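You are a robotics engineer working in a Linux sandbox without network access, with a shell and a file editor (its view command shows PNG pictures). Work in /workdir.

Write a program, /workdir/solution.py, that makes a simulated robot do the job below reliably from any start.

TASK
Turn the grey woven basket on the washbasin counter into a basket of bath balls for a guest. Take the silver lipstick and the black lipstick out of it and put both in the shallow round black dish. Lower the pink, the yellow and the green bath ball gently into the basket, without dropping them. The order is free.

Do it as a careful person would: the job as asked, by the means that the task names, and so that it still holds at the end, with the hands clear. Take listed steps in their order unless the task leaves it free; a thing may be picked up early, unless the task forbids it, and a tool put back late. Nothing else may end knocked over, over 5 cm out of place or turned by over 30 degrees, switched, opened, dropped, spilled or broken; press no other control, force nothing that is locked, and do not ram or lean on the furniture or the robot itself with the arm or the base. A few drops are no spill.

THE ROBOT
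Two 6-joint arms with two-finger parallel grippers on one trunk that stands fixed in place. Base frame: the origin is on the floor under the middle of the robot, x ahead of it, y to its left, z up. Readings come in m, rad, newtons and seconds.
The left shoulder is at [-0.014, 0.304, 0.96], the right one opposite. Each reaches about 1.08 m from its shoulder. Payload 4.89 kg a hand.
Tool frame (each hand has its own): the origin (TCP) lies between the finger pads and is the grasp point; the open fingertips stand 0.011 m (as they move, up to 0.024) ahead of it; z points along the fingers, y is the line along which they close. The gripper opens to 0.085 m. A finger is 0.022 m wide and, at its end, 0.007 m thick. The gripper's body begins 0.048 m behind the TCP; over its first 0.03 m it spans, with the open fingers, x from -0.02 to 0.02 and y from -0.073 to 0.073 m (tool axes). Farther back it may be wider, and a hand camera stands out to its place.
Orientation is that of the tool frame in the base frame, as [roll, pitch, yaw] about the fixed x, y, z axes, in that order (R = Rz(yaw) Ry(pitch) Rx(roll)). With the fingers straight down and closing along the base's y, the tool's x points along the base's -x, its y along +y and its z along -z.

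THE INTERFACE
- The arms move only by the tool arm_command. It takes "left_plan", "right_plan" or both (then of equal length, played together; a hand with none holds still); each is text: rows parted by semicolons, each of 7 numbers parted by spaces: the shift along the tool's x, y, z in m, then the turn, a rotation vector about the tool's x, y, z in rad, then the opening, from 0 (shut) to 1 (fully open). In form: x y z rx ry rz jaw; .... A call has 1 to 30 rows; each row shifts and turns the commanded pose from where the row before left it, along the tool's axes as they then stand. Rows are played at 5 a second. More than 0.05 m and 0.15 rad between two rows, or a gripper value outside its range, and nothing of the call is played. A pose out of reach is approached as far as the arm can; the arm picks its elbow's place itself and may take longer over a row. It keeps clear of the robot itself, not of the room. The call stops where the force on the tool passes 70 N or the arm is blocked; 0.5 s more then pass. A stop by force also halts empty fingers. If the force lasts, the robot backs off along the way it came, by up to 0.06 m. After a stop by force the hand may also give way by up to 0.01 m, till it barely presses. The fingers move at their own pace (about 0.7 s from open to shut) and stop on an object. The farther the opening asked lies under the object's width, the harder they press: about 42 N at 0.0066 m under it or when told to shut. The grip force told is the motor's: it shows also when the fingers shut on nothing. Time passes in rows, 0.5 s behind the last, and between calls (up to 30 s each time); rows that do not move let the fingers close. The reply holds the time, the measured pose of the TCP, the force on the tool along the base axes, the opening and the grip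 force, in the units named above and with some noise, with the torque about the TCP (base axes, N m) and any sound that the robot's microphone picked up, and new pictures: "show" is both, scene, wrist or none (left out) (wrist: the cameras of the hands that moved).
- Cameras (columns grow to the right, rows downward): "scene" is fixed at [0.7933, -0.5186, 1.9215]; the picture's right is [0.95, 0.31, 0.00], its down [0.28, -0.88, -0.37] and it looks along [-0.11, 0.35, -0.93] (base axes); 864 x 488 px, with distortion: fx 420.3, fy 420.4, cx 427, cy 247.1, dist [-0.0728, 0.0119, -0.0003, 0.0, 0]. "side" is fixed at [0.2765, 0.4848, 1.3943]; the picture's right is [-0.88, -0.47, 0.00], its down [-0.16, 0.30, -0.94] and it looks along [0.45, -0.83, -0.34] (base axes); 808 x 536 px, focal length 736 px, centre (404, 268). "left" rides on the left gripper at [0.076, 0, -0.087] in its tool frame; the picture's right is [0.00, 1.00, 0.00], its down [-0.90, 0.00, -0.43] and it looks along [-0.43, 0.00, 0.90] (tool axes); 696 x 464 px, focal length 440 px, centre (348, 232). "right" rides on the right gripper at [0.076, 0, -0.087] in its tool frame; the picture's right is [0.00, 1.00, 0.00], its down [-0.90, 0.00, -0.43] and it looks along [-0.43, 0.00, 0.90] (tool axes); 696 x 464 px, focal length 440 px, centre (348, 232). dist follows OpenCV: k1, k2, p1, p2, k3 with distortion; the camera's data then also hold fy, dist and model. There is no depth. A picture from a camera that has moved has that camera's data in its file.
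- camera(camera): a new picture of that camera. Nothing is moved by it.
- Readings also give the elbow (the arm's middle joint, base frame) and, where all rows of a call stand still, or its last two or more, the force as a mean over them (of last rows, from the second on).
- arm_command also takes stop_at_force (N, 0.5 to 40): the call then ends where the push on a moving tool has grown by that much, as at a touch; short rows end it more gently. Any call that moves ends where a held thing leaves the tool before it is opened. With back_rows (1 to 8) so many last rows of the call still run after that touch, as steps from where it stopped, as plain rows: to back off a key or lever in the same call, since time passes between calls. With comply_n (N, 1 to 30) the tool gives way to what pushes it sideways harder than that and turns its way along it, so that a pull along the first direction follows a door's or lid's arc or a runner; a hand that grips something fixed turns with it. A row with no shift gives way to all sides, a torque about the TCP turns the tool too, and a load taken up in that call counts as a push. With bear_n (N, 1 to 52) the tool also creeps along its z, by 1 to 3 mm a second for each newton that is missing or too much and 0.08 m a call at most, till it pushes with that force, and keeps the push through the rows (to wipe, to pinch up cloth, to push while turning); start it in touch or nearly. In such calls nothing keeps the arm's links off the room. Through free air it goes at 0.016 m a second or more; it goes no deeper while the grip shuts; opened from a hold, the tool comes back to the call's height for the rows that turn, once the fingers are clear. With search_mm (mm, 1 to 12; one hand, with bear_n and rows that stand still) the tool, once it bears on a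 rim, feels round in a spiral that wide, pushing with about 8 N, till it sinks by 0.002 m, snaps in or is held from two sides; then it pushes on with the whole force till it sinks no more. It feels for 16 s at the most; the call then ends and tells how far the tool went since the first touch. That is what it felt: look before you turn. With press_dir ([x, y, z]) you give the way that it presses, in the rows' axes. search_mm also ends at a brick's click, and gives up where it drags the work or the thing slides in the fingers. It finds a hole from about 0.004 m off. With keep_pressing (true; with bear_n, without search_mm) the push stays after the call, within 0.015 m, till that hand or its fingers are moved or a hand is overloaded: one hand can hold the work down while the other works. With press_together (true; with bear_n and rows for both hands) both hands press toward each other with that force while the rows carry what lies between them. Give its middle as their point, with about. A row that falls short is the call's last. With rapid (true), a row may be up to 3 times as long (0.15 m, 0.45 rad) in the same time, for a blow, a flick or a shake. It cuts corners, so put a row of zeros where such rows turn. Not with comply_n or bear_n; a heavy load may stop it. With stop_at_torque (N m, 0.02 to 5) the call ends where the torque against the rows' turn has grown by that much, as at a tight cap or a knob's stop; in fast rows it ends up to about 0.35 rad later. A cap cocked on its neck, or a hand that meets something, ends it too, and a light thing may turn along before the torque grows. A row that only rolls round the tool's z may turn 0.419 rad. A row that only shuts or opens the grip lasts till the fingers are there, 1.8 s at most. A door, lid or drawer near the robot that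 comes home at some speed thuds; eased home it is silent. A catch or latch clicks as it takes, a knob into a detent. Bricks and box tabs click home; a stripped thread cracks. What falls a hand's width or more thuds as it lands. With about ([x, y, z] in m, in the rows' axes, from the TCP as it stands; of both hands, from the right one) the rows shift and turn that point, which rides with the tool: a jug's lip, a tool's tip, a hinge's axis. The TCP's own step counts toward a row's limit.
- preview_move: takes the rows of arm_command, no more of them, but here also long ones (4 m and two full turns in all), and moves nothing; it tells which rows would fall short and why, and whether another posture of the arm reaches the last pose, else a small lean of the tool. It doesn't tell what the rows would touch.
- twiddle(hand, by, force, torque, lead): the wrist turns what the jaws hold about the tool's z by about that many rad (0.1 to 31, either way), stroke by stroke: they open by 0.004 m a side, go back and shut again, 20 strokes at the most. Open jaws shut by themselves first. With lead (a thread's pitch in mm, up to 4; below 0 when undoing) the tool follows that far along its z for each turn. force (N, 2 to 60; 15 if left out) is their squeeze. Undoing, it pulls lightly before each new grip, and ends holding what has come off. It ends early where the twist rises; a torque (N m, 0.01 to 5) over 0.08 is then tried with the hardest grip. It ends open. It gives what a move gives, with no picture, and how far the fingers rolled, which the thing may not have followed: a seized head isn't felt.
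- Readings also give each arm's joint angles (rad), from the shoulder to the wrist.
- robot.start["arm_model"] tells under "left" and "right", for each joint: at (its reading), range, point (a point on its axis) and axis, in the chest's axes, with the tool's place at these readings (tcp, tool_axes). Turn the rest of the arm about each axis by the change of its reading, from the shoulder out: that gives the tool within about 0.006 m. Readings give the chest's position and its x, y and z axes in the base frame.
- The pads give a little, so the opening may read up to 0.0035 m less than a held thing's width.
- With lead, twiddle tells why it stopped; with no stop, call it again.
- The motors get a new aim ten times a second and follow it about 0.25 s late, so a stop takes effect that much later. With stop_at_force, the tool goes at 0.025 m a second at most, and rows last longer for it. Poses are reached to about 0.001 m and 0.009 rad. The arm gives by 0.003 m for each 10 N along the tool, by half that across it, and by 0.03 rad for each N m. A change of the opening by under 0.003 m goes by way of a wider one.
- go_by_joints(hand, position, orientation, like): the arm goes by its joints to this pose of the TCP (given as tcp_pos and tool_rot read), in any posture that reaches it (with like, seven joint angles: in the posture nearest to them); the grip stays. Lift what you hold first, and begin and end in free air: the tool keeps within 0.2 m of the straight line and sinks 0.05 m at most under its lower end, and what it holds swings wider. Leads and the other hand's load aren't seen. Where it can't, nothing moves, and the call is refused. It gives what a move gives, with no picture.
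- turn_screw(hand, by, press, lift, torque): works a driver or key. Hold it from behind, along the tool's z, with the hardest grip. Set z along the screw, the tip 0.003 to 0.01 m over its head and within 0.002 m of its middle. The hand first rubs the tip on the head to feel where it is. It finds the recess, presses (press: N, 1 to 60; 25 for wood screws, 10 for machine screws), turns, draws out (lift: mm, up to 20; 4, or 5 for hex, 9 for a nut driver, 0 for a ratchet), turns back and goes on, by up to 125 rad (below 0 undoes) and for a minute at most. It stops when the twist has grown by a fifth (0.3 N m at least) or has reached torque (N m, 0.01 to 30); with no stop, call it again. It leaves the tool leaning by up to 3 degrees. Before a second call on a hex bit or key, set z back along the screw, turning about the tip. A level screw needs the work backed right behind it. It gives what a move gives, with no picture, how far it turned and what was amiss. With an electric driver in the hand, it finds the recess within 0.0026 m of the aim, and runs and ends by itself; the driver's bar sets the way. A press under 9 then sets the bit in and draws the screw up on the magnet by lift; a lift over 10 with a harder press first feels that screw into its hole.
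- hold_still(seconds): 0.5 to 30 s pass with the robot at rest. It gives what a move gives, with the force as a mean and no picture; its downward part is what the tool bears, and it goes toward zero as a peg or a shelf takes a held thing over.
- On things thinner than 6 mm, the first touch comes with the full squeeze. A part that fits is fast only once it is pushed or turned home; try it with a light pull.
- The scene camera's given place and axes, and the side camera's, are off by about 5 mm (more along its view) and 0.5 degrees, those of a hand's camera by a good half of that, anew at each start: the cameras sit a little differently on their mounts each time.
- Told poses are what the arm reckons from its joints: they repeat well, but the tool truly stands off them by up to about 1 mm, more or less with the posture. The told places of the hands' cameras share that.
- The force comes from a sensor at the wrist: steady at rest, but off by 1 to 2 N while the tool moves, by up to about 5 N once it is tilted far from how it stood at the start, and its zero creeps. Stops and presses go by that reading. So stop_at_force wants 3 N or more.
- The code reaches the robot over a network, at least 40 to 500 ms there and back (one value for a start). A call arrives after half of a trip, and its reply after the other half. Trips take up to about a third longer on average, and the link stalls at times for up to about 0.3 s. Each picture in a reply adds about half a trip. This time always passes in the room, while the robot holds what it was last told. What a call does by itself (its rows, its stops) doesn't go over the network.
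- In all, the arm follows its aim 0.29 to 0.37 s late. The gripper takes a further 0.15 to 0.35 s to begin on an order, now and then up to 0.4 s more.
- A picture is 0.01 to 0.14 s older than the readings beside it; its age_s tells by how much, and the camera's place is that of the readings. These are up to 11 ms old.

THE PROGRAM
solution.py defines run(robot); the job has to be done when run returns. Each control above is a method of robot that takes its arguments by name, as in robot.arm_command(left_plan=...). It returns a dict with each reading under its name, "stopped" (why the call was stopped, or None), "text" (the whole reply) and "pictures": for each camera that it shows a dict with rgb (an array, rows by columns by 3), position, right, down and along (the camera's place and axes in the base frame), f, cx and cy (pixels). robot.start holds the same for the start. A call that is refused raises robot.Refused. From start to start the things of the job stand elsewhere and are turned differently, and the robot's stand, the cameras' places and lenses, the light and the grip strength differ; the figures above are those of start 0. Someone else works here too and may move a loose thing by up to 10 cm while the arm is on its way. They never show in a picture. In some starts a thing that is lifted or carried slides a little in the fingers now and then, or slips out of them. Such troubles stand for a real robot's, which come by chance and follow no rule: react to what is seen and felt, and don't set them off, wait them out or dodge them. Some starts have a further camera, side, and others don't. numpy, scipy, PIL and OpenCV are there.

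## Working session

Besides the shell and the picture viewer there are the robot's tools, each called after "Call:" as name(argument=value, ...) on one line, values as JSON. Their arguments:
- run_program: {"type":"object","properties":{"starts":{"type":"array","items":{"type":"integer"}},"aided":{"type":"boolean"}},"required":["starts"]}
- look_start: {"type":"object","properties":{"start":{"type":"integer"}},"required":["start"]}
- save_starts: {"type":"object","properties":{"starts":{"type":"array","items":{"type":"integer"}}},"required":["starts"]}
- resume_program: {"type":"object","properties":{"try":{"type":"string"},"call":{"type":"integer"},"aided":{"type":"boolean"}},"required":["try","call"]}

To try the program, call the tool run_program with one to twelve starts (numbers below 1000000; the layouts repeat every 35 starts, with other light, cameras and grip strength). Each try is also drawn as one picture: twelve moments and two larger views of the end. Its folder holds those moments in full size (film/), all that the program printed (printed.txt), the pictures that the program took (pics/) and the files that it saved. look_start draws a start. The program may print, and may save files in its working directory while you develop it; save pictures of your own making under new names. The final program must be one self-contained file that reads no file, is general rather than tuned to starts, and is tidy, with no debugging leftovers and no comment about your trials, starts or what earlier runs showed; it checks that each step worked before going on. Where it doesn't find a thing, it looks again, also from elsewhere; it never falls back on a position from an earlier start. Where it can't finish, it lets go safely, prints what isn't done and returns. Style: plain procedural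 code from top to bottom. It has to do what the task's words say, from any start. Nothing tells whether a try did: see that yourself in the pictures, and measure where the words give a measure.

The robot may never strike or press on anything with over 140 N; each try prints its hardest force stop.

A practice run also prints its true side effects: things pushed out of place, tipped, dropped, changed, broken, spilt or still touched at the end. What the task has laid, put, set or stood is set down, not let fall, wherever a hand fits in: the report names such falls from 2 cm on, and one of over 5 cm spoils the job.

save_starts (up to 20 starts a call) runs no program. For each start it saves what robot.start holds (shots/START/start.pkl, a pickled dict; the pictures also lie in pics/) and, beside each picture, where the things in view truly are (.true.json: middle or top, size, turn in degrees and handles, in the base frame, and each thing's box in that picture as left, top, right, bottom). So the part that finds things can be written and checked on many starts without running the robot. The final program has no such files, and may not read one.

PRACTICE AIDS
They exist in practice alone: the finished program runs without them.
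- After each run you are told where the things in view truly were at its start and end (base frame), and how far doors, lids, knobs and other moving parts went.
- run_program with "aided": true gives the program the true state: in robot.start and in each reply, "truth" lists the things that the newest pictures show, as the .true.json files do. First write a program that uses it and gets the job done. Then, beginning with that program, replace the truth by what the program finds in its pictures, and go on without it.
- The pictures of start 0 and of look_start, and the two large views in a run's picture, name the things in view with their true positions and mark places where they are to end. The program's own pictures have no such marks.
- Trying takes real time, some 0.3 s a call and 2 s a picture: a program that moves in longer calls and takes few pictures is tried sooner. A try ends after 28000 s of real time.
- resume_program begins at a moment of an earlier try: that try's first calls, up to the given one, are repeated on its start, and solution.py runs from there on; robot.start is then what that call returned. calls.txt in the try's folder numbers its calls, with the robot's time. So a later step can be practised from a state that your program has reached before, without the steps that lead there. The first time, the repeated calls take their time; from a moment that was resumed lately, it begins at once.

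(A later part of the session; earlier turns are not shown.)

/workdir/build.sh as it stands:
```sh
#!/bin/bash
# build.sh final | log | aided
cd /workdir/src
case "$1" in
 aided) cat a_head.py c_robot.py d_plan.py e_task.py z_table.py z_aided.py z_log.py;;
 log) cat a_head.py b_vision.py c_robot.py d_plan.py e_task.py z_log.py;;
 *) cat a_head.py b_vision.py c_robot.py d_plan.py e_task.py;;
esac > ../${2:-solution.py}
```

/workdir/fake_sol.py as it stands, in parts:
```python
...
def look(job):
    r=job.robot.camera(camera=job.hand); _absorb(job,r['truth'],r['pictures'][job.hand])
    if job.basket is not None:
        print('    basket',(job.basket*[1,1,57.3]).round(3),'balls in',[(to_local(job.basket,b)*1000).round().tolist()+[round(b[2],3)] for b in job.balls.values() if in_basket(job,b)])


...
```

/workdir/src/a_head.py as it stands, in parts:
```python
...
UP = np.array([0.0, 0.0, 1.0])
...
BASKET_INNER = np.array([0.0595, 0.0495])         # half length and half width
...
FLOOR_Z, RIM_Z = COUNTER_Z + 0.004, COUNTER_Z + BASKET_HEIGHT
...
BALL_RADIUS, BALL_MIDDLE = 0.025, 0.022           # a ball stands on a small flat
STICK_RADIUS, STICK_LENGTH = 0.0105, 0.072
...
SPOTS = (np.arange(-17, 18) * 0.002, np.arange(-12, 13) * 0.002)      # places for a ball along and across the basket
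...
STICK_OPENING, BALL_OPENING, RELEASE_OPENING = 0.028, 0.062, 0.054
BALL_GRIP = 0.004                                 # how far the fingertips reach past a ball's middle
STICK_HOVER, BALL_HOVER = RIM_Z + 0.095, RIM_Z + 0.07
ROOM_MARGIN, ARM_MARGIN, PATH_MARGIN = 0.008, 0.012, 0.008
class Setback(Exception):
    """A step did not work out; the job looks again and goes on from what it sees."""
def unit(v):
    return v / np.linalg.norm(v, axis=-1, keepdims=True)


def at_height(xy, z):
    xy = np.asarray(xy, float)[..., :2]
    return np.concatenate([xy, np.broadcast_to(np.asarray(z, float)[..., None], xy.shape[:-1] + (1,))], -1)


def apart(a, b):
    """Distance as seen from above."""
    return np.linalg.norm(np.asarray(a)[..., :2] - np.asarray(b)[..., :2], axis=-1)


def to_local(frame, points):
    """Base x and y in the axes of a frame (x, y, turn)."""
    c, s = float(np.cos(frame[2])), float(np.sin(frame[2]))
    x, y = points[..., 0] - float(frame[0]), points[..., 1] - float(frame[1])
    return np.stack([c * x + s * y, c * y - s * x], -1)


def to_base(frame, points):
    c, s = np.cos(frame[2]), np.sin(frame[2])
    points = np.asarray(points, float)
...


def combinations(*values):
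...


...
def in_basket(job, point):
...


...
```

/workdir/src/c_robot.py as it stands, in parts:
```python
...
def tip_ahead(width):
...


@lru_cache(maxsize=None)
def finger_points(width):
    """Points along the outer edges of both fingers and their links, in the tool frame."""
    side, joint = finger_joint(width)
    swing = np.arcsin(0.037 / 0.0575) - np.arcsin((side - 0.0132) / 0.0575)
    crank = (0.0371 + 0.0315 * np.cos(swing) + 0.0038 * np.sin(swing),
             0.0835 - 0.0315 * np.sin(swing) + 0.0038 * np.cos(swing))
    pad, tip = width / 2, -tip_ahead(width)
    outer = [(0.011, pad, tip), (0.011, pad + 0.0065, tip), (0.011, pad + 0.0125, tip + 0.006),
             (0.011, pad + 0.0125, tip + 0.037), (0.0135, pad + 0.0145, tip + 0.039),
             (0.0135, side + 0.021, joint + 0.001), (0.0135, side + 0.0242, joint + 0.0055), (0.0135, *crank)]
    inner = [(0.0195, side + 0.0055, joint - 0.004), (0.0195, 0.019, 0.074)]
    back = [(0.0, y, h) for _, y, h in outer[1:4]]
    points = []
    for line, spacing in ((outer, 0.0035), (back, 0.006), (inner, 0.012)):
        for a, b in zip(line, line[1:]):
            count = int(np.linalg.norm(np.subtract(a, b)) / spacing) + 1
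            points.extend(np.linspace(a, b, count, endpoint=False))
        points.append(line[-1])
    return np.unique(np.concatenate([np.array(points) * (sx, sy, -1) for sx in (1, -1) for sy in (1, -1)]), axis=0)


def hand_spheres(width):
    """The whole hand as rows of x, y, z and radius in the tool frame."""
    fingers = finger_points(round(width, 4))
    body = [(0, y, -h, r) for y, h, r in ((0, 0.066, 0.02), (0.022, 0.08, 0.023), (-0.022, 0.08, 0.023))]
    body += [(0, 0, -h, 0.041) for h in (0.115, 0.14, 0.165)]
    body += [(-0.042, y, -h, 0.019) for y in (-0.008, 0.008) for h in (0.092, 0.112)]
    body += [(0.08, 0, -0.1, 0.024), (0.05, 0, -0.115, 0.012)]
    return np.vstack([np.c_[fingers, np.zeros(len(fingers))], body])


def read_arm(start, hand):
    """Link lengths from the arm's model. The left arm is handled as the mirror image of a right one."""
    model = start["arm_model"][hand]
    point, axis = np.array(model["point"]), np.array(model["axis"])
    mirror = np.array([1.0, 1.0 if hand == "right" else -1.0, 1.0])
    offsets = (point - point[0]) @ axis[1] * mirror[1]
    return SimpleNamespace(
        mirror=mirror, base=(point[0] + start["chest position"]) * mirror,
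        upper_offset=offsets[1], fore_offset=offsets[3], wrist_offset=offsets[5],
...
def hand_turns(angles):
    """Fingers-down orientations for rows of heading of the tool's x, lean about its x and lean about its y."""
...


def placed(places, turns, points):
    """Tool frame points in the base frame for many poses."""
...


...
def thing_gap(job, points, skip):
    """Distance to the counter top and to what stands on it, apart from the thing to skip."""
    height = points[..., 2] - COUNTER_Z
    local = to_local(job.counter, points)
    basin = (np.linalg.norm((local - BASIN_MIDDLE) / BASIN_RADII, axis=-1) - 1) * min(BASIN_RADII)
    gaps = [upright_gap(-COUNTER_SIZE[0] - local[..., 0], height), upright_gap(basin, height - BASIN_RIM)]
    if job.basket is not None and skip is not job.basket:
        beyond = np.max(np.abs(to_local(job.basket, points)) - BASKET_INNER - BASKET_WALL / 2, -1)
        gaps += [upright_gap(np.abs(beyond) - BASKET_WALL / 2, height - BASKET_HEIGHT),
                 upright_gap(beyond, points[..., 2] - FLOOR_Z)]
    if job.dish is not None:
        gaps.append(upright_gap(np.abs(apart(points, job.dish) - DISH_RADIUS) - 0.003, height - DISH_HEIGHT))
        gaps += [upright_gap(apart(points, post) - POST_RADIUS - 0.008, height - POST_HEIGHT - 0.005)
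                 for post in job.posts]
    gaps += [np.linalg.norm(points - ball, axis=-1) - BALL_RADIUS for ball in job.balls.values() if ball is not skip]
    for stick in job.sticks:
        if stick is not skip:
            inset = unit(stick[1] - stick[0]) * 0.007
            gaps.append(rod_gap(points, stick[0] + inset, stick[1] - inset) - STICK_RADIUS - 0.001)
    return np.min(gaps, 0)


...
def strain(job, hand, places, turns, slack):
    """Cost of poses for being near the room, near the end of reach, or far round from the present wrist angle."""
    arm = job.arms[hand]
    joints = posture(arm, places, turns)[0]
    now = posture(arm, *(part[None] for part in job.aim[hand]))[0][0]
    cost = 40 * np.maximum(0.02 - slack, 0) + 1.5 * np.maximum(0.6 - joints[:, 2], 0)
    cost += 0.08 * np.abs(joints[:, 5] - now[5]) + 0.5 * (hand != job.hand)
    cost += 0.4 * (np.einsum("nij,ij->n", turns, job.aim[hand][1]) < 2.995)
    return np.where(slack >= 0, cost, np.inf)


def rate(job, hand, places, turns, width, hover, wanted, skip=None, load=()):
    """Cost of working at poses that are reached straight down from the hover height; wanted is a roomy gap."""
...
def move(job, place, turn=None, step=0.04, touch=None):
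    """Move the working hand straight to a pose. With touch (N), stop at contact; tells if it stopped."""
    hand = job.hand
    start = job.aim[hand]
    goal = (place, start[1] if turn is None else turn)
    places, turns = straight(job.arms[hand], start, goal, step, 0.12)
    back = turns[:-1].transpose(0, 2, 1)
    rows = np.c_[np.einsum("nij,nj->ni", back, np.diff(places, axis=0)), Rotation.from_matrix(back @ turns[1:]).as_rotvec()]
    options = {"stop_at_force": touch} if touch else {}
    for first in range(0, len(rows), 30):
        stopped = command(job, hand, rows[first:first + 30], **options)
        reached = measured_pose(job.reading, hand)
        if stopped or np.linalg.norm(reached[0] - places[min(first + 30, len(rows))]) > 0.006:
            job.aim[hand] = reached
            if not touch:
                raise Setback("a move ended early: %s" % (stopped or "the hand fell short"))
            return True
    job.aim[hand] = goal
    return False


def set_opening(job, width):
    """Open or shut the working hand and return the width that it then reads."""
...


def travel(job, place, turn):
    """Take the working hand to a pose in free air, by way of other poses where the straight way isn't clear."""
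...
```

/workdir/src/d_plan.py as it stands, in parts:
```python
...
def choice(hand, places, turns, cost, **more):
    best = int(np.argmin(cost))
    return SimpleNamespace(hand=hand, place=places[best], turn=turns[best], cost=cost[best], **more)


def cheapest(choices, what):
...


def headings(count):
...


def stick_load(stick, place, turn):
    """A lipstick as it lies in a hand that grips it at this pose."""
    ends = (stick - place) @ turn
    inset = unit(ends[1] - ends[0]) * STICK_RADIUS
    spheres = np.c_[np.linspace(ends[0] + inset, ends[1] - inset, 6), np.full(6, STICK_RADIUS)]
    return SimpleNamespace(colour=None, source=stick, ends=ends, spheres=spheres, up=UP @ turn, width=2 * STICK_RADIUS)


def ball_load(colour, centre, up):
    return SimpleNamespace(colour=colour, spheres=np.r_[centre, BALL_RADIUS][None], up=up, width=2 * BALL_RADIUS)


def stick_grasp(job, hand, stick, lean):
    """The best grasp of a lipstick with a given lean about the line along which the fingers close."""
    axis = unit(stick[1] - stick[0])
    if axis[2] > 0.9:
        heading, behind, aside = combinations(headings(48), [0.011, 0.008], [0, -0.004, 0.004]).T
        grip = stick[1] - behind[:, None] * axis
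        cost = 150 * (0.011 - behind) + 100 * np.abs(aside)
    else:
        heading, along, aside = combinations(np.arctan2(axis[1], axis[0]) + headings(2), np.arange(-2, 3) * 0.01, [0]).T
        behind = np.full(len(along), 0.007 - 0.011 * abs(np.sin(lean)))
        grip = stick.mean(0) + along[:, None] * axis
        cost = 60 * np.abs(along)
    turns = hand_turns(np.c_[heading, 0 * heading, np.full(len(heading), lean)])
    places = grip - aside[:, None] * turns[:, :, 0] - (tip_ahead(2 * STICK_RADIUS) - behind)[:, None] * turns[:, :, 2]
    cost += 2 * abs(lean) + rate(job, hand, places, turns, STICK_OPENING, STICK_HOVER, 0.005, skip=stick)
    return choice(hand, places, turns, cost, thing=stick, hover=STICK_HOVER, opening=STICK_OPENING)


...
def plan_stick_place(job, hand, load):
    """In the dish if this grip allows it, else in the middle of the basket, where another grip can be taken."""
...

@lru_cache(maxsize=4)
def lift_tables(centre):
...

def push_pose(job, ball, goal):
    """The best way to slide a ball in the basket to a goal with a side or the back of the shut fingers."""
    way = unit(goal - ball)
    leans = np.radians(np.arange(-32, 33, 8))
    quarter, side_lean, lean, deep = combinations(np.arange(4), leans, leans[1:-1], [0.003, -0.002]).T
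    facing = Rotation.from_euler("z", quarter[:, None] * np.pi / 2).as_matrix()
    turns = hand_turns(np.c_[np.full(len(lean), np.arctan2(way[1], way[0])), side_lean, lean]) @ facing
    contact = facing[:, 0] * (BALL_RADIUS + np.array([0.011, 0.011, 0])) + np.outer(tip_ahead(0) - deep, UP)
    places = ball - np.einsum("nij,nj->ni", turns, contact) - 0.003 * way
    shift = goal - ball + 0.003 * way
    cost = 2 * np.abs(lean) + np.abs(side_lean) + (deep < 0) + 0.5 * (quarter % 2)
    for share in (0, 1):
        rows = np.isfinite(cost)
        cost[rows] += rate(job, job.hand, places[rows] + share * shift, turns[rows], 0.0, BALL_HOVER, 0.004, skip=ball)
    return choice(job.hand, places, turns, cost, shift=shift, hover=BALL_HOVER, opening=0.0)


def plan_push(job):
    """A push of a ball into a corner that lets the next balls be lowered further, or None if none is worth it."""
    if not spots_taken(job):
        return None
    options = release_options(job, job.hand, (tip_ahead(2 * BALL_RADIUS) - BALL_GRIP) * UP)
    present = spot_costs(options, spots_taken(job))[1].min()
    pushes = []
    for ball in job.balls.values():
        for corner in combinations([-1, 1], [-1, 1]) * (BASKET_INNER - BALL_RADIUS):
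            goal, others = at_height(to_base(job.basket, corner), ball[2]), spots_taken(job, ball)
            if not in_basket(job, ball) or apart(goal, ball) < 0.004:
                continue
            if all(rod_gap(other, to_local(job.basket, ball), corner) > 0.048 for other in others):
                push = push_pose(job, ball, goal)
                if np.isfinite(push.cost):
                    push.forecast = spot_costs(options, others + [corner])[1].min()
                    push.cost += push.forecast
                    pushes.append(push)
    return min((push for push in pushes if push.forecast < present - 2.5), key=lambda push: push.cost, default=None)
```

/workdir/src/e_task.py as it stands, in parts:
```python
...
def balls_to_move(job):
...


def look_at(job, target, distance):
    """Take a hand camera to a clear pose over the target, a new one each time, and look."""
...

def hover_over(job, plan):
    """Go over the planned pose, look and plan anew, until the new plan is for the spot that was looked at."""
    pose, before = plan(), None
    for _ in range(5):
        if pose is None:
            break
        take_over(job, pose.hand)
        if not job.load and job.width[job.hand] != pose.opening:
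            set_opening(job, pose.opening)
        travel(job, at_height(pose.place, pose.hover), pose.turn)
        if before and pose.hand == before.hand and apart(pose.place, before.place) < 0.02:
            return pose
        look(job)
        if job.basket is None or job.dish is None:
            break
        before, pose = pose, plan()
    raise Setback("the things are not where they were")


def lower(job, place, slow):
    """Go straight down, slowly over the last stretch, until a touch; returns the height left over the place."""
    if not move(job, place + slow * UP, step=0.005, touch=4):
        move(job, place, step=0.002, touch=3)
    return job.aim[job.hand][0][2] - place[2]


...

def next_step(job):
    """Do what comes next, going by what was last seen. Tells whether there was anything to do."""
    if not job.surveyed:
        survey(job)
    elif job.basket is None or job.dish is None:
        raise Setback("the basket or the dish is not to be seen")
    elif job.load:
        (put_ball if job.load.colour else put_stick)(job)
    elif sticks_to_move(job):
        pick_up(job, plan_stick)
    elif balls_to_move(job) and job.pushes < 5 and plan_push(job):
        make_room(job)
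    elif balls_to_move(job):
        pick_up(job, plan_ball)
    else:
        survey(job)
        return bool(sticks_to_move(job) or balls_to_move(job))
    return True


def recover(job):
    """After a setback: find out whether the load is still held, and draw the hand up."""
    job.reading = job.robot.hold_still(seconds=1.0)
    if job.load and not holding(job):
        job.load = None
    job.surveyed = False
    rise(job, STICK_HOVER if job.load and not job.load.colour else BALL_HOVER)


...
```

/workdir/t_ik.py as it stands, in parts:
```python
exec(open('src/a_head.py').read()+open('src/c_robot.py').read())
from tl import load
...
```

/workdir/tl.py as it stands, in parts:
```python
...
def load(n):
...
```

```bash
cd /workdir; sed -n 1,135p runs/009_start0/printed.txt | cut -c1-150 | sed 's/np.float64//g'
```

```text
layout 0
== survey
#1 t4.9 cpu0 arm r [0.8104, -0.2829, 1.1649] [180.0, -15.0, -75.0] F [-0.4, -0.4, -0.5] w 0.085 
#2 camera right
    basket [   0.82    -0.311 -135.01 ] balls in []
== pick_up plan_stick
    plan_stick right [ 0.8254 -0.3339  0.9271] lean 18 cost 1.79   1.8s
#3 t8.9 cpu2 arm r [0.8103, -0.2831, 1.1644] [180.0, -15.0, -75.0] F [-0.2, -0.4, -0.5] w 0.0289 
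#4 t14.1 cpu2 arm r [0.8245, -0.3344, 1.0329] [-180.0, 18.0, 150.0] F [-0.4, -0.2, -0.9] w 0.0289 
#5 camera right
    basket [   0.82    -0.311 -135.01 ] balls in []
    plan_stick right [ 0.8254 -0.3339  0.9271] lean 18 cost 1.04   1.5s
#6 t17.1 cpu4 arm r [0.8246, -0.3343, 1.0329] [-180.0, 18.0, 150.0] F [-0.6, -0.7, -0.7] w 0.0289 
#7 t22.2 cpu4 arm r [0.8255, -0.3344, 0.9313] [-180.0, 18.0, 150.0] F [-0.1, -0.4, -0.7] w 0.0289 
#8 t23.6 cpu4 arm r [0.8252, -0.3343, 0.9274] [-180.0, 18.0, 150.0] F [-0.4, -0.7, -0.4] w 0.0289 
#9 t25.3 cpu4 arm r [0.8252, -0.3343, 0.9274] [-180.0, 18.0, 150.0] F [-0.4, -0.3, -0.2] w 0.0207 
#10 t26.9 cpu4 arm r [0.8254, -0.3346, 0.9566] [-180.0, 18.0, 150.0] F [0.0, -0.2, -2.0] w 0.0207 
#11 t28.6 cpu4 arm r [0.8251, -0.3346, 1.0333] [-180.0, 18.0, 150.0] F [-0.5, -0.2, -1.8] w 0.0207 
== put_stick
#12 t30.3 cpu4 arm r [0.9091, -0.4149, 1.0334] [180.0, 18.0, 140.0] F [-0.7, 0.1, -1.2] w 0.0207 
#13 camera right
    stick in hand [ 8.7 -0.4 39.2] expected [ 8.5 -0.  39.5]
    basket [   0.82    -0.311 -135.01 ] balls in []
#14 t31.8 cpu4 arm r [0.9091, -0.4147, 1.0327] [180.0, 18.0, 140.0] F [-0.2, 0.1, -1.5] w 0.0207 
#15 t36.2 cpu4 arm r [0.9093, -0.4149, 0.9439] [180.0, 18.0, 140.0] F [0.3, -0.1, -0.7] w 0.0207 
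#16 t39.1 cpu4 arm r [0.9093, -0.4148, 0.9286] [180.0, 18.0, 140.0] F [-0.4, -0.1, 0.1] w 0.0207 ['stopped in row 11 (right hand): the force on the to
#17 t40.8 cpu4 arm r [0.9093, -0.4148, 0.9286] [180.0, 18.0, 140.0] F [-0.6, -0.1, -0.6] w 0.0304 
#18 t42.4 cpu4 arm r [0.9092, -0.4148, 0.9584] [180.0, 18.0, 140.0] F [-0.4, -0.6, -1.4] w 0.0304 
#19 t43.9 cpu4 arm r [0.9092, -0.4148, 1.0073] [180.0, 18.0, 140.0] F [0.0, -0.3, -1.5] w 0.0304 
#20 camera right
    basket [   0.82    -0.311 -135.01 ] balls in []
== pick_up plan_stick
    plan_stick right [ 0.7796 -0.3234  0.933 ] lean 18 cost 4.53   0.9s
#21 t47.0 cpu5 arm r [0.909, -0.4147, 1.0076] [180.0, 18.0, 140.0] F [-0.1, -0.5, -1.0] w 0.0277 
#22 t50.9 cpu5 arm r [0.7789, -0.3228, 1.0326] [180.0, 18.0, 45.0] F [0.6, -0.2, 0.7] w 0.0277 
#23 camera right
    basket [   0.82    -0.311 -135.01 ] balls in []
    plan_stick right [ 0.7796 -0.3234  0.933 ] lean 18 cost 3.98   0.9s
#24 t53.2 cpu6 arm r [0.7791, -0.3229, 1.0324] [180.0, 18.0, 45.0] F [0.6, -0.2, 0.6] w 0.0277 
#25 t58.1 cpu6 arm r [0.7796, -0.3229, 0.9356] [180.0, 18.0, 45.0] F [0.5, -0.3, 1.2] w 0.0277 
#26 t59.5 cpu6 arm r [0.7796, -0.3231, 0.9316] [180.0, 18.0, 45.0] F [-0.1, -0.5, 1.2] w 0.0277 
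#27 t61.2 cpu6 arm r [0.7796, -0.3231, 0.9318] [180.0, 18.0, 45.0] F [-0.3, -0.6, 0.9] w 0.0207 
#28 t62.8 cpu6 arm r [0.7794, -0.3231, 0.9608] [180.0, 18.0, 45.0] F [0.6, -0.4, -0.1] w 0.0207 
#29 t64.5 cpu6 arm r [0.7792, -0.3231, 1.0306] [180.0, 18.0, 45.0] F [0.0, -0.1, 0.0] w 0.0207 
== put_stick
#30 t66.7 cpu6 arm r [0.9042, -0.4401, 1.0314] [180.0, 18.0, 90.0] F [-0.3, -0.1, -0.2] w 0.0207 
#31 camera right
    stick in hand [ 9.9  0.2 45.1] expected [ 9.4 -0.  45.3]
    basket [   0.82    -0.311 -135.01 ] balls in []
#32 t68.2 cpu6 arm r [0.9043, -0.4401, 1.0315] [180.0, 18.0, 90.0] F [-0.5, -0.4, -0.5] w 0.0207 
#33 t72.5 cpu6 arm r [0.904, -0.4403, 0.9479] [180.0, 18.0, 90.0] F [0.1, -0.6, -0.8] w 0.0207 
#34 t75.2 cpu6 arm r [0.9044, -0.4404, 0.9327] [180.0, 18.0, 90.0] F [-0.2, -0.4, 0.6] w 0.0207 ['stopped in row 10 (right hand): the force on the too
#35 t76.9 cpu6 arm r [0.9043, -0.4404, 0.9328] [180.0, 18.0, 90.0] F [0.0, 0.0, 0.0] w 0.0296 
#36 t78.5 cpu6 arm r [0.9047, -0.4409, 0.9626] [180.0, 18.0, 90.0] F [-0.3, -0.5, -0.6] w 0.0296 
#37 t80.0 cpu6 arm r [0.9048, -0.441, 1.0075] [180.0, 18.0, 90.0] F [-0.1, -0.5, -0.4] w 0.0296 
#38 camera right
    basket [   0.82    -0.311 -135.01 ] balls in []
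== pick_up plan_ball
    basket_place right [ 0.82   -0.311   0.8932] lean 0 cost 0.44 lift 0.0  3.4s
    plan_ball right [ 0.65   -0.204   0.8892] lean 0 cost 1.43   3.9s
#39 t85.9 cpu10 arm r [0.9046, -0.4408, 1.0074] [180.0, 18.0, 90.0] F [-0.3, -0.2, -0.1] w 0.0624 
#40 t88.7 cpu10 arm r [0.6494, -0.2052, 1.0085] [180.0, 0.0, 105.0] F [0.7, -0.3, 0.1] w 0.0624 
#41 camera right
    basket [   0.82    -0.311 -135.01 ] balls in []
    basket_place right [ 0.82   -0.311   0.8932] lean 0 cost 0.43 lift 0.0  0.7s
    plan_ball right [ 0.65   -0.204   0.8892] lean 0 cost 0.03   1.3s
#42 t91.4 cpu11 arm r [0.6494, -0.2052, 1.0085] [-180.0, 0.0, 105.0] F [0.7, -0.2, 0.2] w 0.0624 
#43 t96.9 cpu11 arm r [0.6495, -0.2051, 0.8939] [-180.0, 0.0, 105.0] F [0.7, 0.2, -0.1] w 0.0624 
#44 t98.3 cpu11 arm r [0.6496, -0.2048, 0.8898] [-180.0, 0.0, 105.0] F [0.7, 0.0, 0.4] w 0.0624 
#45 t100.8 cpu11 arm r [0.6495, -0.2048, 0.8901] [-180.0, 0.0, 105.0] F [0.6, -0.1, 0.5] w 0.0491 
#46 t102.4 cpu11 arm r [0.6492, -0.205, 0.92] [-180.0, -0.0, 105.0] F [0.4, -0.1, -1.3] w 0.0491 
#47 t104.2 cpu11 arm r [0.6495, -0.2052, 1.0086] [-180.0, -0.0, 105.0] F [0.6, -0.1, -1.1] w 0.0491 
== put_ball
    basket_place right [ 0.82   -0.311   0.8932] lean 0 cost 0.43 lift 0.0  0.7s
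#48 t107.3 cpu12 arm r [0.8203, -0.3119, 1.0085] [180.0, -0.0, 99.0] F [0.0, 0.7, -0.8] w 0.0491 
#49 camera right
    ball in hand [ 0. -0. 18.]
    basket [   0.82    -0.311 -135.01 ] balls in []
    basket_place right [ 0.82  -0.311  0.894] lean 0 cost 0.03 lift 0.0  3.2s
#50 t112.0 cpu15 arm r [0.8201, -0.312, 1.008] [-180.0, 0.0, 99.0] F [0.6, -0.2, -1.0] w 0.0491 
#51 t116.8 cpu15 arm r [0.8202, -0.312, 0.9099] [-180.0, 0.0, 99.0] F [0.3, 0.4, 0.0] w 0.0491 
#52 t119.8 cpu15 arm r [0.8202, -0.312, 0.8942] [-180.0, 0.0, 99.0] F [0.2, 0.2, 0.9] w 0.0491 ['stopped in row 11 (right hand): the force on the tool
#53 t121.4 cpu15 arm r [0.8202, -0.312, 0.8942] [-180.0, 0.0, 99.0] F [0.1, -0.1, 0.5] w 0.0538 
#54 t123.0 cpu15 arm r [0.82, -0.3119, 0.9242] [-180.0, 0.0, 99.0] F [0.4, 0.1, 0.0] w 0.0538 
#55 t124.9 cpu15 arm r [0.8198, -0.3118, 1.0082] [180.0, 0.0, 99.0] F [0.7, 0.1, -1.0] w 0.0538 
#56 t126.4 cpu15 arm r [0.82, -0.3449, 1.0544] [180.0, -15.0, 90.0] F [1.1, 0.8, -0.3] w 0.0538 
#57 camera right
    basket [   0.82    -0.311 -135.01 ] balls in [[-0.0, 0.0, (0.876)]]
    plan_push right [ 0.7855 -0.3168  0.907 ] lean 8 cost 11.52  fc 5.8 5.8s
== make_room
    plan_push right [ 0.7855 -0.3168  0.907 ] lean 8 cost 11.52  fc 5.8 5.8s
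#58 t140.2 cpu27 arm r [0.82, -0.3451, 1.0542] [180.0, -15.0, 90.0] F [1.1, 0.0, 0.1] w 0.0 
#59 t141.6 cpu27 arm r [0.7854, -0.3163, 1.008] [-172.0, -0.0, 99.0] F [1.2, -0.2, 0.4] w 0.0 
#60 camera right
    basket [   0.82    -0.311 -135.01 ] balls in [[-0.0, 0.0, (0.876)]]
    plan_push right [ 0.7855 -0.3168  0.907 ] lean 8 cost 10.72  fc 5.8 6.7s
#61 t149.8 cpu34 arm r [0.7856, -0.3163, 1.008] [-172.0, -0.0, 99.0] F [0.5, 0.5, 0.8] w 0.0 
#62 t154.7 cpu34 arm r [0.7858, -0.3164, 0.911] [-172.0, -0.0, 99.0] F [1.0, 0.3, 0.7] w 0.0 
#63 t156.1 cpu34 arm r [0.7856, -0.3165, 0.9073] [-172.0, -0.0, 99.0] F [1.0, 0.5, 0.9] w 0.0 
#64 t158.2 cpu34 arm r [0.7982, -0.3135, 0.9072] [-172.0, -0.0, 99.0] F [0.7, 0.2, 0.7] w 0.0 ['stopped in row 6 (right hand): the force on the tool c
#65 t159.2 cpu34 arm r [0.7961, -0.3147, 0.9076] [-172.0, -0.0, 99.0] F [0.8, 0.0, 0.6] w 0.0 
#66 t160.9 cpu34 arm r [0.7956, -0.3145, 0.937] [-172.0, -0.0, 99.0] F [1.2, 0.5, 0.1] w 0.0 
#67 t162.5 cpu34 arm r [0.7957, -0.3141, 1.0074] [-172.0, -0.0, 99.0] F [0.8, -0.1, 0.4] w 0.0 
#68 t164.4 cpu34 arm r [0.7997, -0.3519, 1.0501] [164.0, -14.0, 109.0] F [1.1, 0.1, -0.1] w 0.0 
#69 camera right
    basket [   0.82    -0.311 -135.01 ] balls in [[-4.0, 3.0, (0.876)]]
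    plan_push right [ 0.7905 -0.3157  0.907 ] lean 8 cost 8.47  fc 5.8 6.5s
== make_room
    plan_push right [ 0.7905 -0.3157  0.907 ] lean 8 cost 8.47  fc 5.8 4.8s
#70 t178.0 cpu45 arm r [0.79, -0.3159, 1.0075] [-172.0, 0.0, 100.0] F [0.7, -0.4, 1.2] w 0.0 
#71 camera right
    basket [   0.82    -0.311 -135.01 ] balls in [[-4.0, 3.0, (0.876)]]
    plan_push right [ 0.7905 -0.3157  0.907 ] lean 8 cost 7.62  fc 5.8 4.8s
#72 t184.2 cpu50 arm r [0.7902, -0.3163, 1.0076] [-172.0, 0.0, 100.0] F [0.9, 0.2, 0.6] w 0.0 
#73 t189.1 cpu50 arm r [0.7911, -0.3156, 0.9104] [-172.0, 0.0, 100.0] F [1.0, 0.2, 1.2] w 0.0 
#74 t190.5 cpu50 arm r [0.7914, -0.3157, 0.9066] [-172.0, 0.0, 100.0] F [0.9, 0.3, 0.9] w 0.0 
#75 t192.7 cpu50 arm r [0.8052, -0.3135, 0.9077] [-172.0, 0.0, 100.0] F [0.5, 0.3, 0.4] w 0.0 ['stopped in row 7 (right hand): the force on the tool c
#76 t193.8 cpu50 arm r [0.8029, -0.3144, 0.9075] [-172.0, 0.0, 100.0] F [1.3, 0.3, 0.7] w 0.0 
#77 t195.4 cpu50 arm r [0.8037, -0.314, 0.9364] [-172.0, 0.0, 100.0] F [0.6, 0.0, -0.1] w 0.0 
#78 t197.0 cpu50 arm r [0.8034, -0.3137, 1.0067] [-172.0, 0.0, 100.0] F [1.0, 0.7, 0.3] w 0.0 
#79 t199.4 cpu50 arm r [0.8292, -0.3567, 1.0483] [-164.0, -15.0, 56.0] F [1.0, 0.8, 1.0] w 0.0 
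#80 camera right
    basket [   0.821   -0.31  -135.01 ] balls in [[-10.0, 7.0, (0.876)]]
    plan_push right [ 0.7978 -0.314   0.902 ] lean 8 cost 8.46  fc 5.8 2.5s
== make_room
    plan_push right [ 0.7978 -0.314   0.902 ] lean 8 cost 8.46  fc 5.8 2.0s
#81 t206.7 cpu55 arm r [0.7984, -0.3144, 1.007] [-172.0, -0.0, 100.0] F [0.9, -0.2, 0.5] w 0.0 
#82 camera right
    basket [   0.821   -0.31  -135.01 ] balls in [[-10.0, 7.0, (0.876)]]
    plan_push right [ 0.7978 -0.314   0.902 ] lean 8 cost 7.58  fc 5.8 2.2s
#83 t210.3 cpu57 arm r [0.7984, -0.3145, 1.007] [-172.0, -0.0, 100.0] F [0.5, 0.1, 0.7] w 0.0 
#84 t215.4 cpu57 arm r [0.7986, -0.3142, 0.9047] [-172.0, -0.0, 100.0] F [0.3, 0.2, 1.0] w 0.0 
#85 t216.8 cpu57 arm r [0.7986, -0.3143, 0.9008] [-172.0, -0.0, 100.0] F [0.4, 0.3, 0.6] w 0.0 
#86 t219.0 cpu57 arm r [0.8123, -0.3119, 0.9019] [-172.0, -0.0, 100.0] F [0.7, 0.2, 0.3] w 0.0 ['stopped in row 7 (right hand): the force on the tool 
#87 t220.0 cpu57 arm r [0.8104, -0.3125, 0.9019] [-172.0, -0.0, 100.0] F [0.7, -0.1, 0.3] w 0.0 
```

```bash
cd /workdir; python - <<'EOF'
s=open('src/c_robot.py').read()
s=s.replace("""    job.aim[hand] = goal
    return False
""","""    job.aim[hand] = ((goal[0] + reached[0]) / 2, Rotation.from_matrix([goal[1], reached[1]]).mean().as_matrix())
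    return False
""")
s=s.replace('''    """Move the working hand straight to a pose. With touch (N), stop at contact; tells if it stopped."""''',
'''    """Move the working hand straight to a pose. With touch (N), stop at contact; tells if it stopped.

    Rows count from the commanded pose, which is not told: it is tracked, and drawn toward the readings.
    """''')
s=s.replace("""    cost += 0.4 * (np.einsum("nij,ij->n", turns, job.aim[hand][1]) < 2.995)""","""    cost += 0.4 * (np.einsum("nij,ij->n", turns, job.aim[hand][1]) < 2.997)""")
open('src/c_robot.py','w').write(s)

s=open('src/d_plan.py').read()
a=s.index("@lru_cache(maxsize=4)"); b=s.index("def push_pose")
s=s[:a]+'''@lru_cache(maxsize=None)
def release_turns():
    """Hand orientations, in the basket's axes, among which a ball's release is chosen."""
    return hand_turns(combinations(headings(60), np.radians([-30, -24, -18, -12, -6, 0, 6, 12, 18, 24, 30]),
                                   np.radians([-36, -24, -12, 0, 12, 24, 36])))


def in_steps(lifts):
    return np.clip(np.ceil(lifts / LIFT_STEP), 0, 255).astype(np.uint8)


def wall_lifts(turns, centre):
    """How far over the floor a held ball must stay for the fingers to open, by orientation and spot."""
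    points = placed(-turns @ centre, turns, finger_points(RELEASE_OPENING))
    over_rim = in_steps(RIM_Z + 0.001 - FLOOR_Z - BALL_MIDDLE - points[:, :, 2:])
    walls = []
    for axis, spots in enumerate(SPOTS):
        outside = np.abs(points[:, :, axis, None] + spots.astype(np.float32)) > BASKET_INNER[axis] - 0.001
        fits = np.abs(spots) + BALL_RADIUS < BASKET_INNER[axis] - 0.001
        walls.append(np.where(fits, np.max(outside * over_rim, 1), 255))
    return np.maximum(walls[0][:, :, None], walls[1][:, None, :])


@lru_cache(maxsize=None)
def neighbour_lifts():
    """The lift that another ball forces, by orientation and by the offset between the two spots."""
    turns, fingers = release_turns(), finger_points(RELEASE_OPENING)
    x, y = (np.r_[spots + spots[0], spots[1:] + spots[-1]].astype(np.float32) for spots in SPOTS)
    lifts = np.tile(np.sqrt(np.maximum(0.0505 ** 2 - x[:, None] ** 2 - y ** 2, 0)), (len(turns), 1, 1))
    tips = fingers[(fingers[:, 2] > 0.012) | (np.abs(fingers[:, 2] - 0.002) < 0.002)]
    for point in placed(-turns @ held_centre(), turns, tips).transpose(1, 2, 0)[..., None, None]:
        square = (0.026 ** 2 - (point[0] + x[:, None]) ** 2) - (point[1] + y) ** 2
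        np.maximum(lifts, (square > 0) * (np.sqrt(np.abs(square)) - point[2]), out=lifts)
    return in_steps(lifts)


def held_centre():
    return (tip_ahead(2 * BALL_RADIUS) - BALL_GRIP) * UP


def next_to(lifts, beside, spot):
    """The lifts once a further ball lies at a spot."""
    _, columns, rows = lifts.shape
    i, j = (int(np.argmin(np.abs(spots + value))) for spots, value in zip(SPOTS, spot))
    return np.maximum(lifts, beside[:, i:i + columns, j:j + rows])


def lift_cost(lifts):
    return (lifts * np.float32(LIFT_STEP / 0.006)) ** 2


def release_options(job, hand, centre):
    """The hand orientations that can be used at the basket where it stands, with their lifts."""
    lifts = wall_lifts(release_turns(), centre)
    rows = np.flatnonzero(lifts.min((1, 2)) * LIFT_STEP < 0.022)
    turns = Rotation.from_euler("z", job.basket[2]).as_matrix() @ release_turns()[rows]
    options = SimpleNamespace(hand=hand, centre=centre, turns=turns, lifts=lifts[rows])
    usable = np.isfinite(rate_releases(job, options, lift_cost(options.lifts) + off_middle())[2])
    usable[0] |= not usable.any()
    options.turns, options.lifts, options.beside = turns[usable], lifts[rows[usable]], neighbour_lifts()[rows[usable]]
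    return options


def off_middle():
    return (30 * np.hypot(SPOTS[0][:, None], SPOTS[1])).astype(np.float32)


def rate_releases(job, options, spot_cost, most=None):
    """For each orientation, or the most promising, at its cheapest spot: the tool's place, the lift, the cost."""
    rows = np.arange(len(spot_cost))
    i, j = np.unravel_index(spot_cost.reshape(len(rows), -1).argmin(1), spot_cost.shape[1:])
    lift, cost = options.lifts[rows, i, j] * LIFT_STEP, np.full(len(rows), np.inf)
    balls = at_height(to_base(job.basket, np.c_[SPOTS[0][i], SPOTS[1][j]]), FLOOR_Z + BALL_MIDDLE + lift)
    places = balls - options.turns @ options.centre
    rows = np.argsort(spot_cost[rows, i, j])[:most]
    cost[rows] = spot_cost[rows, i[rows], j[rows]] + rate(
        job, options.hand, places[rows], options.turns[rows], RELEASE_OPENING, BALL_HOVER, 0.003, skip=job.basket)
    return places, lift, cost


def spot_costs(options, taken):
    """Lifts and costs for the next ball, given the spots taken; the second ball leaves room for the third."""
    lifts = options.lifts
    for spot in taken:
        lifts = next_to(lifts, options.beside, spot)
    cost = lift_cost(lifts) + off_middle() * (len(taken) == 0)
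    if len(taken) == 1:
        lowest = lifts.min(0)
        after = np.full(lowest.shape, lift_cost(255))
        useful = np.argsort(lifts.min((1, 2)))[:600]
        some, beside = lifts[useful], options.beside[useful]
        for i, j in zip(*np.unravel_index(np.argsort(lowest, axis=None)[:200], lowest.shape)):
            after[i, j] = lift_cost(next_to(some, beside, (SPOTS[0][i], SPOTS[1][j])).min())
        cost += after
    return lifts, cost


def spots_taken(job, without=None):
    return [to_local(job.basket, ball) for ball in job.balls.values() if in_basket(job, ball) and ball is not without]


def basket_place(job, hand, centre, up=None):
    """The best pose at which to let go of a ball; up, in tool axes, is the way that its top faces."""
    options = release_options(job, hand, centre)
    options.lifts, cost = spot_costs(options, spots_taken(job))
    cost += 2 * np.arccos(options.turns[:, 2] @ (-UP if up is None else up) * 0.9999)[:, None, None]
    places, lift, cost = rate_releases(job, options, cost, 150)
    pose = choice(hand, places, options.turns, cost, lift=lift[np.argmin(cost)], hover=BALL_HOVER, opening=RELEASE_OPENING)
    ball, roomy = pose.place + pose.turn @ centre, BASKET_INNER - BALL_RADIUS - 0.007
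    pose.entry = at_height(to_base(job.basket, np.clip(to_local(job.basket, ball), -roomy, roomy)) - ball[:2], 0)
    return pose


def plan_ball(job):
    """The grasp of a bath ball that is easiest, leaning much as the hand will have to lean in the basket."""
    centre = held_centre()
    turns = hand_turns(combinations(headings(24), np.radians(np.arange(-24, 25, 8)), np.radians(np.arange(-36, 37, 12))))
    grasps = []
    for hand in sorted(job.arms, key=lambda name: name != job.hand):
        if any(grasp.cost < 5 for grasp in grasps):
            break
        release = basket_place(job, hand, centre)
        tipping = 2 * np.arccos(turns[:, 2] @ release.turn[2] * 0.9999)
        for colour in balls_to_move(job) if np.isfinite(release.cost) else ():
            ball = job.balls[colour]
            places = ball - turns @ centre
            cost = tipping + rate(job, hand, places, turns, BALL_OPENING, BALL_HOVER, 0.008, skip=ball)
            cost += (apart(ball, job.aim[hand][0]) > 0.03) + 100 * max(release.lift - 0.012, 0)
            grasps.append(choice(hand, places, turns, cost, hover=EMPTY_HOVER, opening=BALL_OPENING))
            grasps[-1].load = ball_load(colour, ball, centre, grasps[-1].turn[2])
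    return cheapest(grasps, "take a bath ball")


'''+s[b:]
s=s.replace("""def ball_load(colour, centre, up):
    return SimpleNamespace(colour=colour, spheres=np.r_[centre, BALL_RADIUS][None], up=up, width=2 * BALL_RADIUS)
""","""def ball_load(colour, ball, centre, up):
    spheres = np.r_[centre, BALL_RADIUS][None]
    return SimpleNamespace(colour=colour, source=ball, spheres=spheres, up=up, width=2 * BALL_RADIUS, carry=BALL_HOVER)
""")
s=s.replace("    return SimpleNamespace(colour=None, source=stick, ends=ends, spheres=spheres, up=UP @ turn, width=2 * STICK_RADIUS)",
"    return SimpleNamespace(colour=None, source=stick, ends=ends, spheres=spheres, up=UP @ turn,\n                           width=2 * STICK_RADIUS, carry=STICK_HOVER)")
s=s.replace("thing=stick, hover=STICK_HOVER, opening=STICK_OPENING)","thing=stick, hover=EMPTY_HOVER, opening=STICK_OPENING)")
s=s.replace("shift=shift, hover=BALL_HOVER, opening=0.0)","shift=shift, hover=EMPTY_HOVER, opening=0.0)")
s=s.replace("turns[rows], 0.0, BALL_HOVER, 0.004, skip=ball)","turns[rows], 0.0, EMPTY_HOVER, 0.004, skip=ball)")
s=s.replace("    return SimpleNamespace(hand=hand, place=places[best], turn=turns[best], cost=cost[best], **more)","    return SimpleNamespace(hand=hand, place=places[best], turn=turns[best], cost=cost[best], entry=np.zeros(3), **more)")
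s=s.replace("""    options = release_options(job, job.hand, (tip_ahead(2 * BALL_RADIUS) - BALL_GRIP) * UP)
    present = spot_costs(options, spots_taken(job))[1].min()
""","""    options = release_options(job, job.hand, held_centre())
    present = spot_costs(options, spots_taken(job))[1].min()
""")
s=s.replace("""                push = push_pose(job, ball, goal)
                if np.isfinite(push.cost):
                    push.forecast = spot_costs(options, others + [corner])[1].min()
                    push.cost += push.forecast
                    pushes.append(push)
    return min((push for push in pushes if push.forecast < present - 2.5), key=lambda push: push.cost, default=None)""",
"""                forecast = spot_costs(options, others + [corner])[1].min()
                if forecast < present - 2.5:
                    pushes.append(push_pose(job, ball, goal))
                    pushes[-1].cost += forecast
    return min((push for push in pushes if np.isfinite(push.cost)), key=lambda push: push.cost, default=None)""")
open('src/d_plan.py','w').write(s)

s=open('src/c_robot.py').read()
s=s.replace("for ball in job.balls.values() if ball is not skip]","for ball in job.balls.values()\n             if ball is not skip and not (skip is job.basket and in_basket(job, ball))]")
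open('src/c_robot.py','w').write(s)

s=open('src/a_head.py').read()
s=s.replace("STICK_HOVER, BALL_HOVER = RIM_Z + 0.095, RIM_Z + 0.07","EMPTY_HOVER, BALL_HOVER, STICK_HOVER = RIM_Z + 0.045, RIM_Z + 0.065, RIM_Z + 0.09\nLIFT_STEP = 0.00025                               # heights over the basket's floor are tabulated in these steps")
open('src/a_head.py','w').write(s)

s=open('src/e_task.py').read()
s=s.replace("def hover_over(job, plan):","def hover_over(job, plan, pose=None):").replace("pose, before = plan(), None","pose, before = pose or plan(), None")
s=s.replace("travel(job, at_height(pose.place, pose.hover), pose.turn)","travel(job, at_height(pose.place + pose.entry, pose.hover), pose.turn)")
a=s.index("def lower"); b=s.index("def next_step")
s=s[:a]+'''def lower(job, *places):
    """Go down by way of these places, slowly to the last, until a touch; returns the height left over it."""
    for place in places:
        slow = place is places[-1]
        if move(job, place, step=0.002 if slow else 0.005, touch=3 if slow else 4):
            break
    return job.aim[job.hand][0][2] - places[-1][2]


def rise(job, height):
    """Go straight up to a height, slowly at first."""
    place = job.aim[job.hand][0]
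    if place[2] < height - 0.04:
        move(job, place + 0.03 * UP, step=0.008)
    if place[2] < height - 0.001:
        move(job, at_height(place, height), step=0.02)


def holding(job):
    return abs(job.reading[job.hand + "_opening"] - job.load.width) < 0.008


def pick_up(job, plan):
    grasp = hover_over(job, lambda: plan(job))
    if lower(job, grasp.place + 0.004 * UP, grasp.place) > 0.002:
        raise Setback("the fingers met something on the way down")
    job.load = grasp.load
    set_opening(job, 0.0)
    if not holding(job):
        job.load = None
        set_opening(job, grasp.opening)
        raise Setback("the grip missed")
    job.sticks = [stick for stick in job.sticks if stick is not job.load.source]
    job.balls.pop(job.load.colour, None)
    rise(job, job.load.carry)


def let_go(job, opening):
    """Open the hand, note where the thing was left, and draw the hand up."""
    place, turn = job.aim[job.hand]
    if job.load.colour:
        job.balls[job.load.colour] = at_height(place + turn @ job.load.spheres[0, :3], FLOOR_Z + BALL_MIDDLE)
    else:
        job.sticks.append(place + job.load.ends @ turn.T)
    job.load = None
    set_opening(job, opening)
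    rise(job, EMPTY_HOVER)


def put_stick(job):
    pose = hover_over(job, lambda: cheapest([plan_stick_place(job, job.hand, job.load)], "set the lipstick down"))
    dish = job.dish
    if not move(job, pose.place + 0.02 * UP, step=0.005, touch=4):
        look(job)
        if job.dish is None or apart(job.dish, dish) > 0.008:
            raise Setback("the dish has moved")
        move(job, pose.place - 0.01 * UP, step=0.002, touch=3)
    if not -0.009 < job.aim[job.hand][0][2] - pose.place[2] < 0.018:
        raise Setback("the lipstick did not come to rest where it should")
    let_go(job, pose.opening)
    look(job)


def put_ball(job):
    centre = job.load.spheres[0, :3]
    pose = hover_over(job, lambda: cheapest([basket_place(job, job.hand, centre, job.load.up)], "lower the ball"))
    to_rim = RIM_Z - FLOOR_Z - BALL_MIDDLE - pose.lift
    depth = 0.004 if pose.lift < 0.002 else 0.001
    way = [pose.place + max(to_rim - 0.03, 0.004) * UP, pose.place - depth * UP]
    if pose.entry.any():
        way.insert(0, pose.place + pose.entry + max(to_rim - 0.006, 0.008) * UP)
    lift = lower(job, *way) + pose.lift - depth
    if lift > 0.016 + 0.004 * job.setbacks_in_a_row:
        raise Setback("the ball could not be lowered nearer than %.0f mm to the basket's floor" % (1000 * lift))
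    let_go(job, pose.opening)
    look_at(job, at_height(job.basket, RIM_Z), 0.2)


def make_room(job, push):
    push = hover_over(job, lambda: plan_push(job), push)
    job.pushes += 1
    if lower(job, push.place + 0.004 * UP, push.place) > 0.002:
        raise Setback("the fingers met something in the basket")
    move(job, push.place + push.shift, step=0.003, touch=7)
    move(job, job.aim[job.hand][0] - 0.002 * unit(push.shift))
    rise(job, push.hover)
    look_at(job, at_height(job.basket, RIM_Z), 0.2)


'''+s[b:]
s=s.replace("""    elif balls_to_move(job) and job.pushes < 5 and plan_push(job):
        make_room(job)
    elif balls_to_move(job):
        pick_up(job, plan_ball)
""","""    elif balls_to_move(job):
        push = plan_push(job) if job.pushes < 5 else None
        if push:
            make_room(job, push)
        else:
            pick_up(job, plan_ball)
""")
s=s.replace("rise(job, STICK_HOVER if job.load and not job.load.colour else BALL_HOVER)","rise(job, job.load.carry if job.load else EMPTY_HOVER)")
open('src/e_task.py','w').write(s)
EOF
./build.sh aided fake_sol.py; export OMP_NUM_THREADS=1 OPENBLAS_NUM_THREADS=1; (timeout 560 python fake.py 0 3 4 10 > /tmp/f1.txt &  timeout 560 python fake.py 31 33 12 > /tmp/f2.txt; wait); cat /tmp/f1.txt /tmp/f2.txt;  grep -E 'plan_|basket_place' /tmp/fake_0.txt
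```

```text
0 cpu 14 sim 159 {'right'} falls [0, 0, 0, 7, 11] [] missing [] to move [] []
3 cpu 11 sim 176 {'right'} falls [0, 0, 0, 10, 13] [] missing [] to move [] []
4 cpu 10 sim 213 {'right'} falls [0, 0, 0, 18, 18] ["the ball could not be lowered nearer than 18 mm to the basket's floor", "the ball could not be lowered nearer than 18 mm to the basket's floor"] missing [] to move [] []
10 cpu 11 sim 189 {'right'} falls [0, 0, 0, 0, 5, 12] [] missing [] to move [] []
31 cpu 15 sim 193 {'right'} falls [0, 0, 0, 0, 7, 11] [] missing [] to move [] []
33 cpu 11 sim 227 {'right'} falls [0, 0, 0, 0, 11, 25] ["the ball could not be lowered nearer than 25 mm to the basket's floor", "the ball could not be lowered nearer than 24 mm to the basket's floor", "the ball could not be lowered nearer than 25 mm to the basket's floor"] missing [] to move [] []
12 cpu 11 sim 160 {'right'} falls [0, 0, 0, 7, 11] [] missing [] to move [] []
== pick_up plan_stick
    plan_stick right [ 0.8256 -0.3337  0.9271] lean 18 cost 1.79   1.3s
    plan_stick right [ 0.8256 -0.3337  0.9271] lean 18 cost 1.04   1.1s
== pick_up plan_stick
    plan_stick right [ 0.7797 -0.323   0.933 ] lean 18 cost 4.65   0.9s
    plan_stick right [ 0.7797 -0.323   0.933 ] lean 18 cost 4.10   0.9s
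== pick_up plan_ball
    basket_place right [ 0.82   -0.311   0.8932] lean 0 cost 0.44 lift 0.0  2.0s
    plan_ball right [ 0.65   -0.204   0.8892] lean 0 cost 1.43   2.4s
    basket_place right [ 0.82   -0.311   0.8932] lean 0 cost 0.43 lift 0.0  0.4s
    plan_ball right [ 0.65   -0.204   0.8892] lean 0 cost 0.03   0.8s
    basket_place right [ 0.82   -0.311   0.8932] lean 0 cost 0.43 lift 0.0  0.3s
    basket_place right [ 0.82   -0.311   0.8932] lean 0 cost 0.03 lift 0.0  0.3s
    plan_push right [ 0.7855 -0.3169  0.907 ] lean 8 cost 11.45   0.6s
    plan_push right [ 0.7855 -0.3169  0.907 ] lean 8 cost 10.65   0.7s
== pick_up plan_ball
    basket_place right [ 0.818  -0.3312  0.9003] lean 18 cost 6.97 lift 8.0  0.3s
    plan_ball right [ 0.7111 -0.2736  0.8885] lean 16 cost 1.56   0.5s
    basket_place right [ 0.818  -0.3312  0.9003] lean 18 cost 6.89 lift 8.0  0.4s
    plan_ball right [ 0.7111 -0.2736  0.8885] lean 16 cost 0.08   0.7s
    basket_place right [ 0.818  -0.3312  0.9003] lean 18 cost 6.33 lift 8.0  0.3s
    basket_place right [ 0.818  -0.3312  0.9003] lean 18 cost 6.03 lift 8.0  0.3s
== pick_up plan_ball
    basket_place right [ 0.8132 -0.2867  0.9048] lean 12 cost 4.86 lift 12.0  0.3s
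    plan_ball right [ 0.8096 -0.172   0.8875] lean 25 cost 3.13   0.3s
    basket_place right [ 0.8132 -0.2867  0.9048] lean 12 cost 4.93 lift 12.0  0.4s
    plan_ball right [ 0.8096 -0.172   0.8875] lean 25 cost 1.38   0.4s
    basket_place right [ 0.8132 -0.2867  0.9048] lean 12 cost 5.35 lift 12.0  0.3s
    basket_place right [ 0.8138 -0.2872  0.9049] lean 12 cost 4.84 lift 12.0  0.3s
```

```bash
cd /workdir; ./build.sh aided
```

```text
(no output)
```

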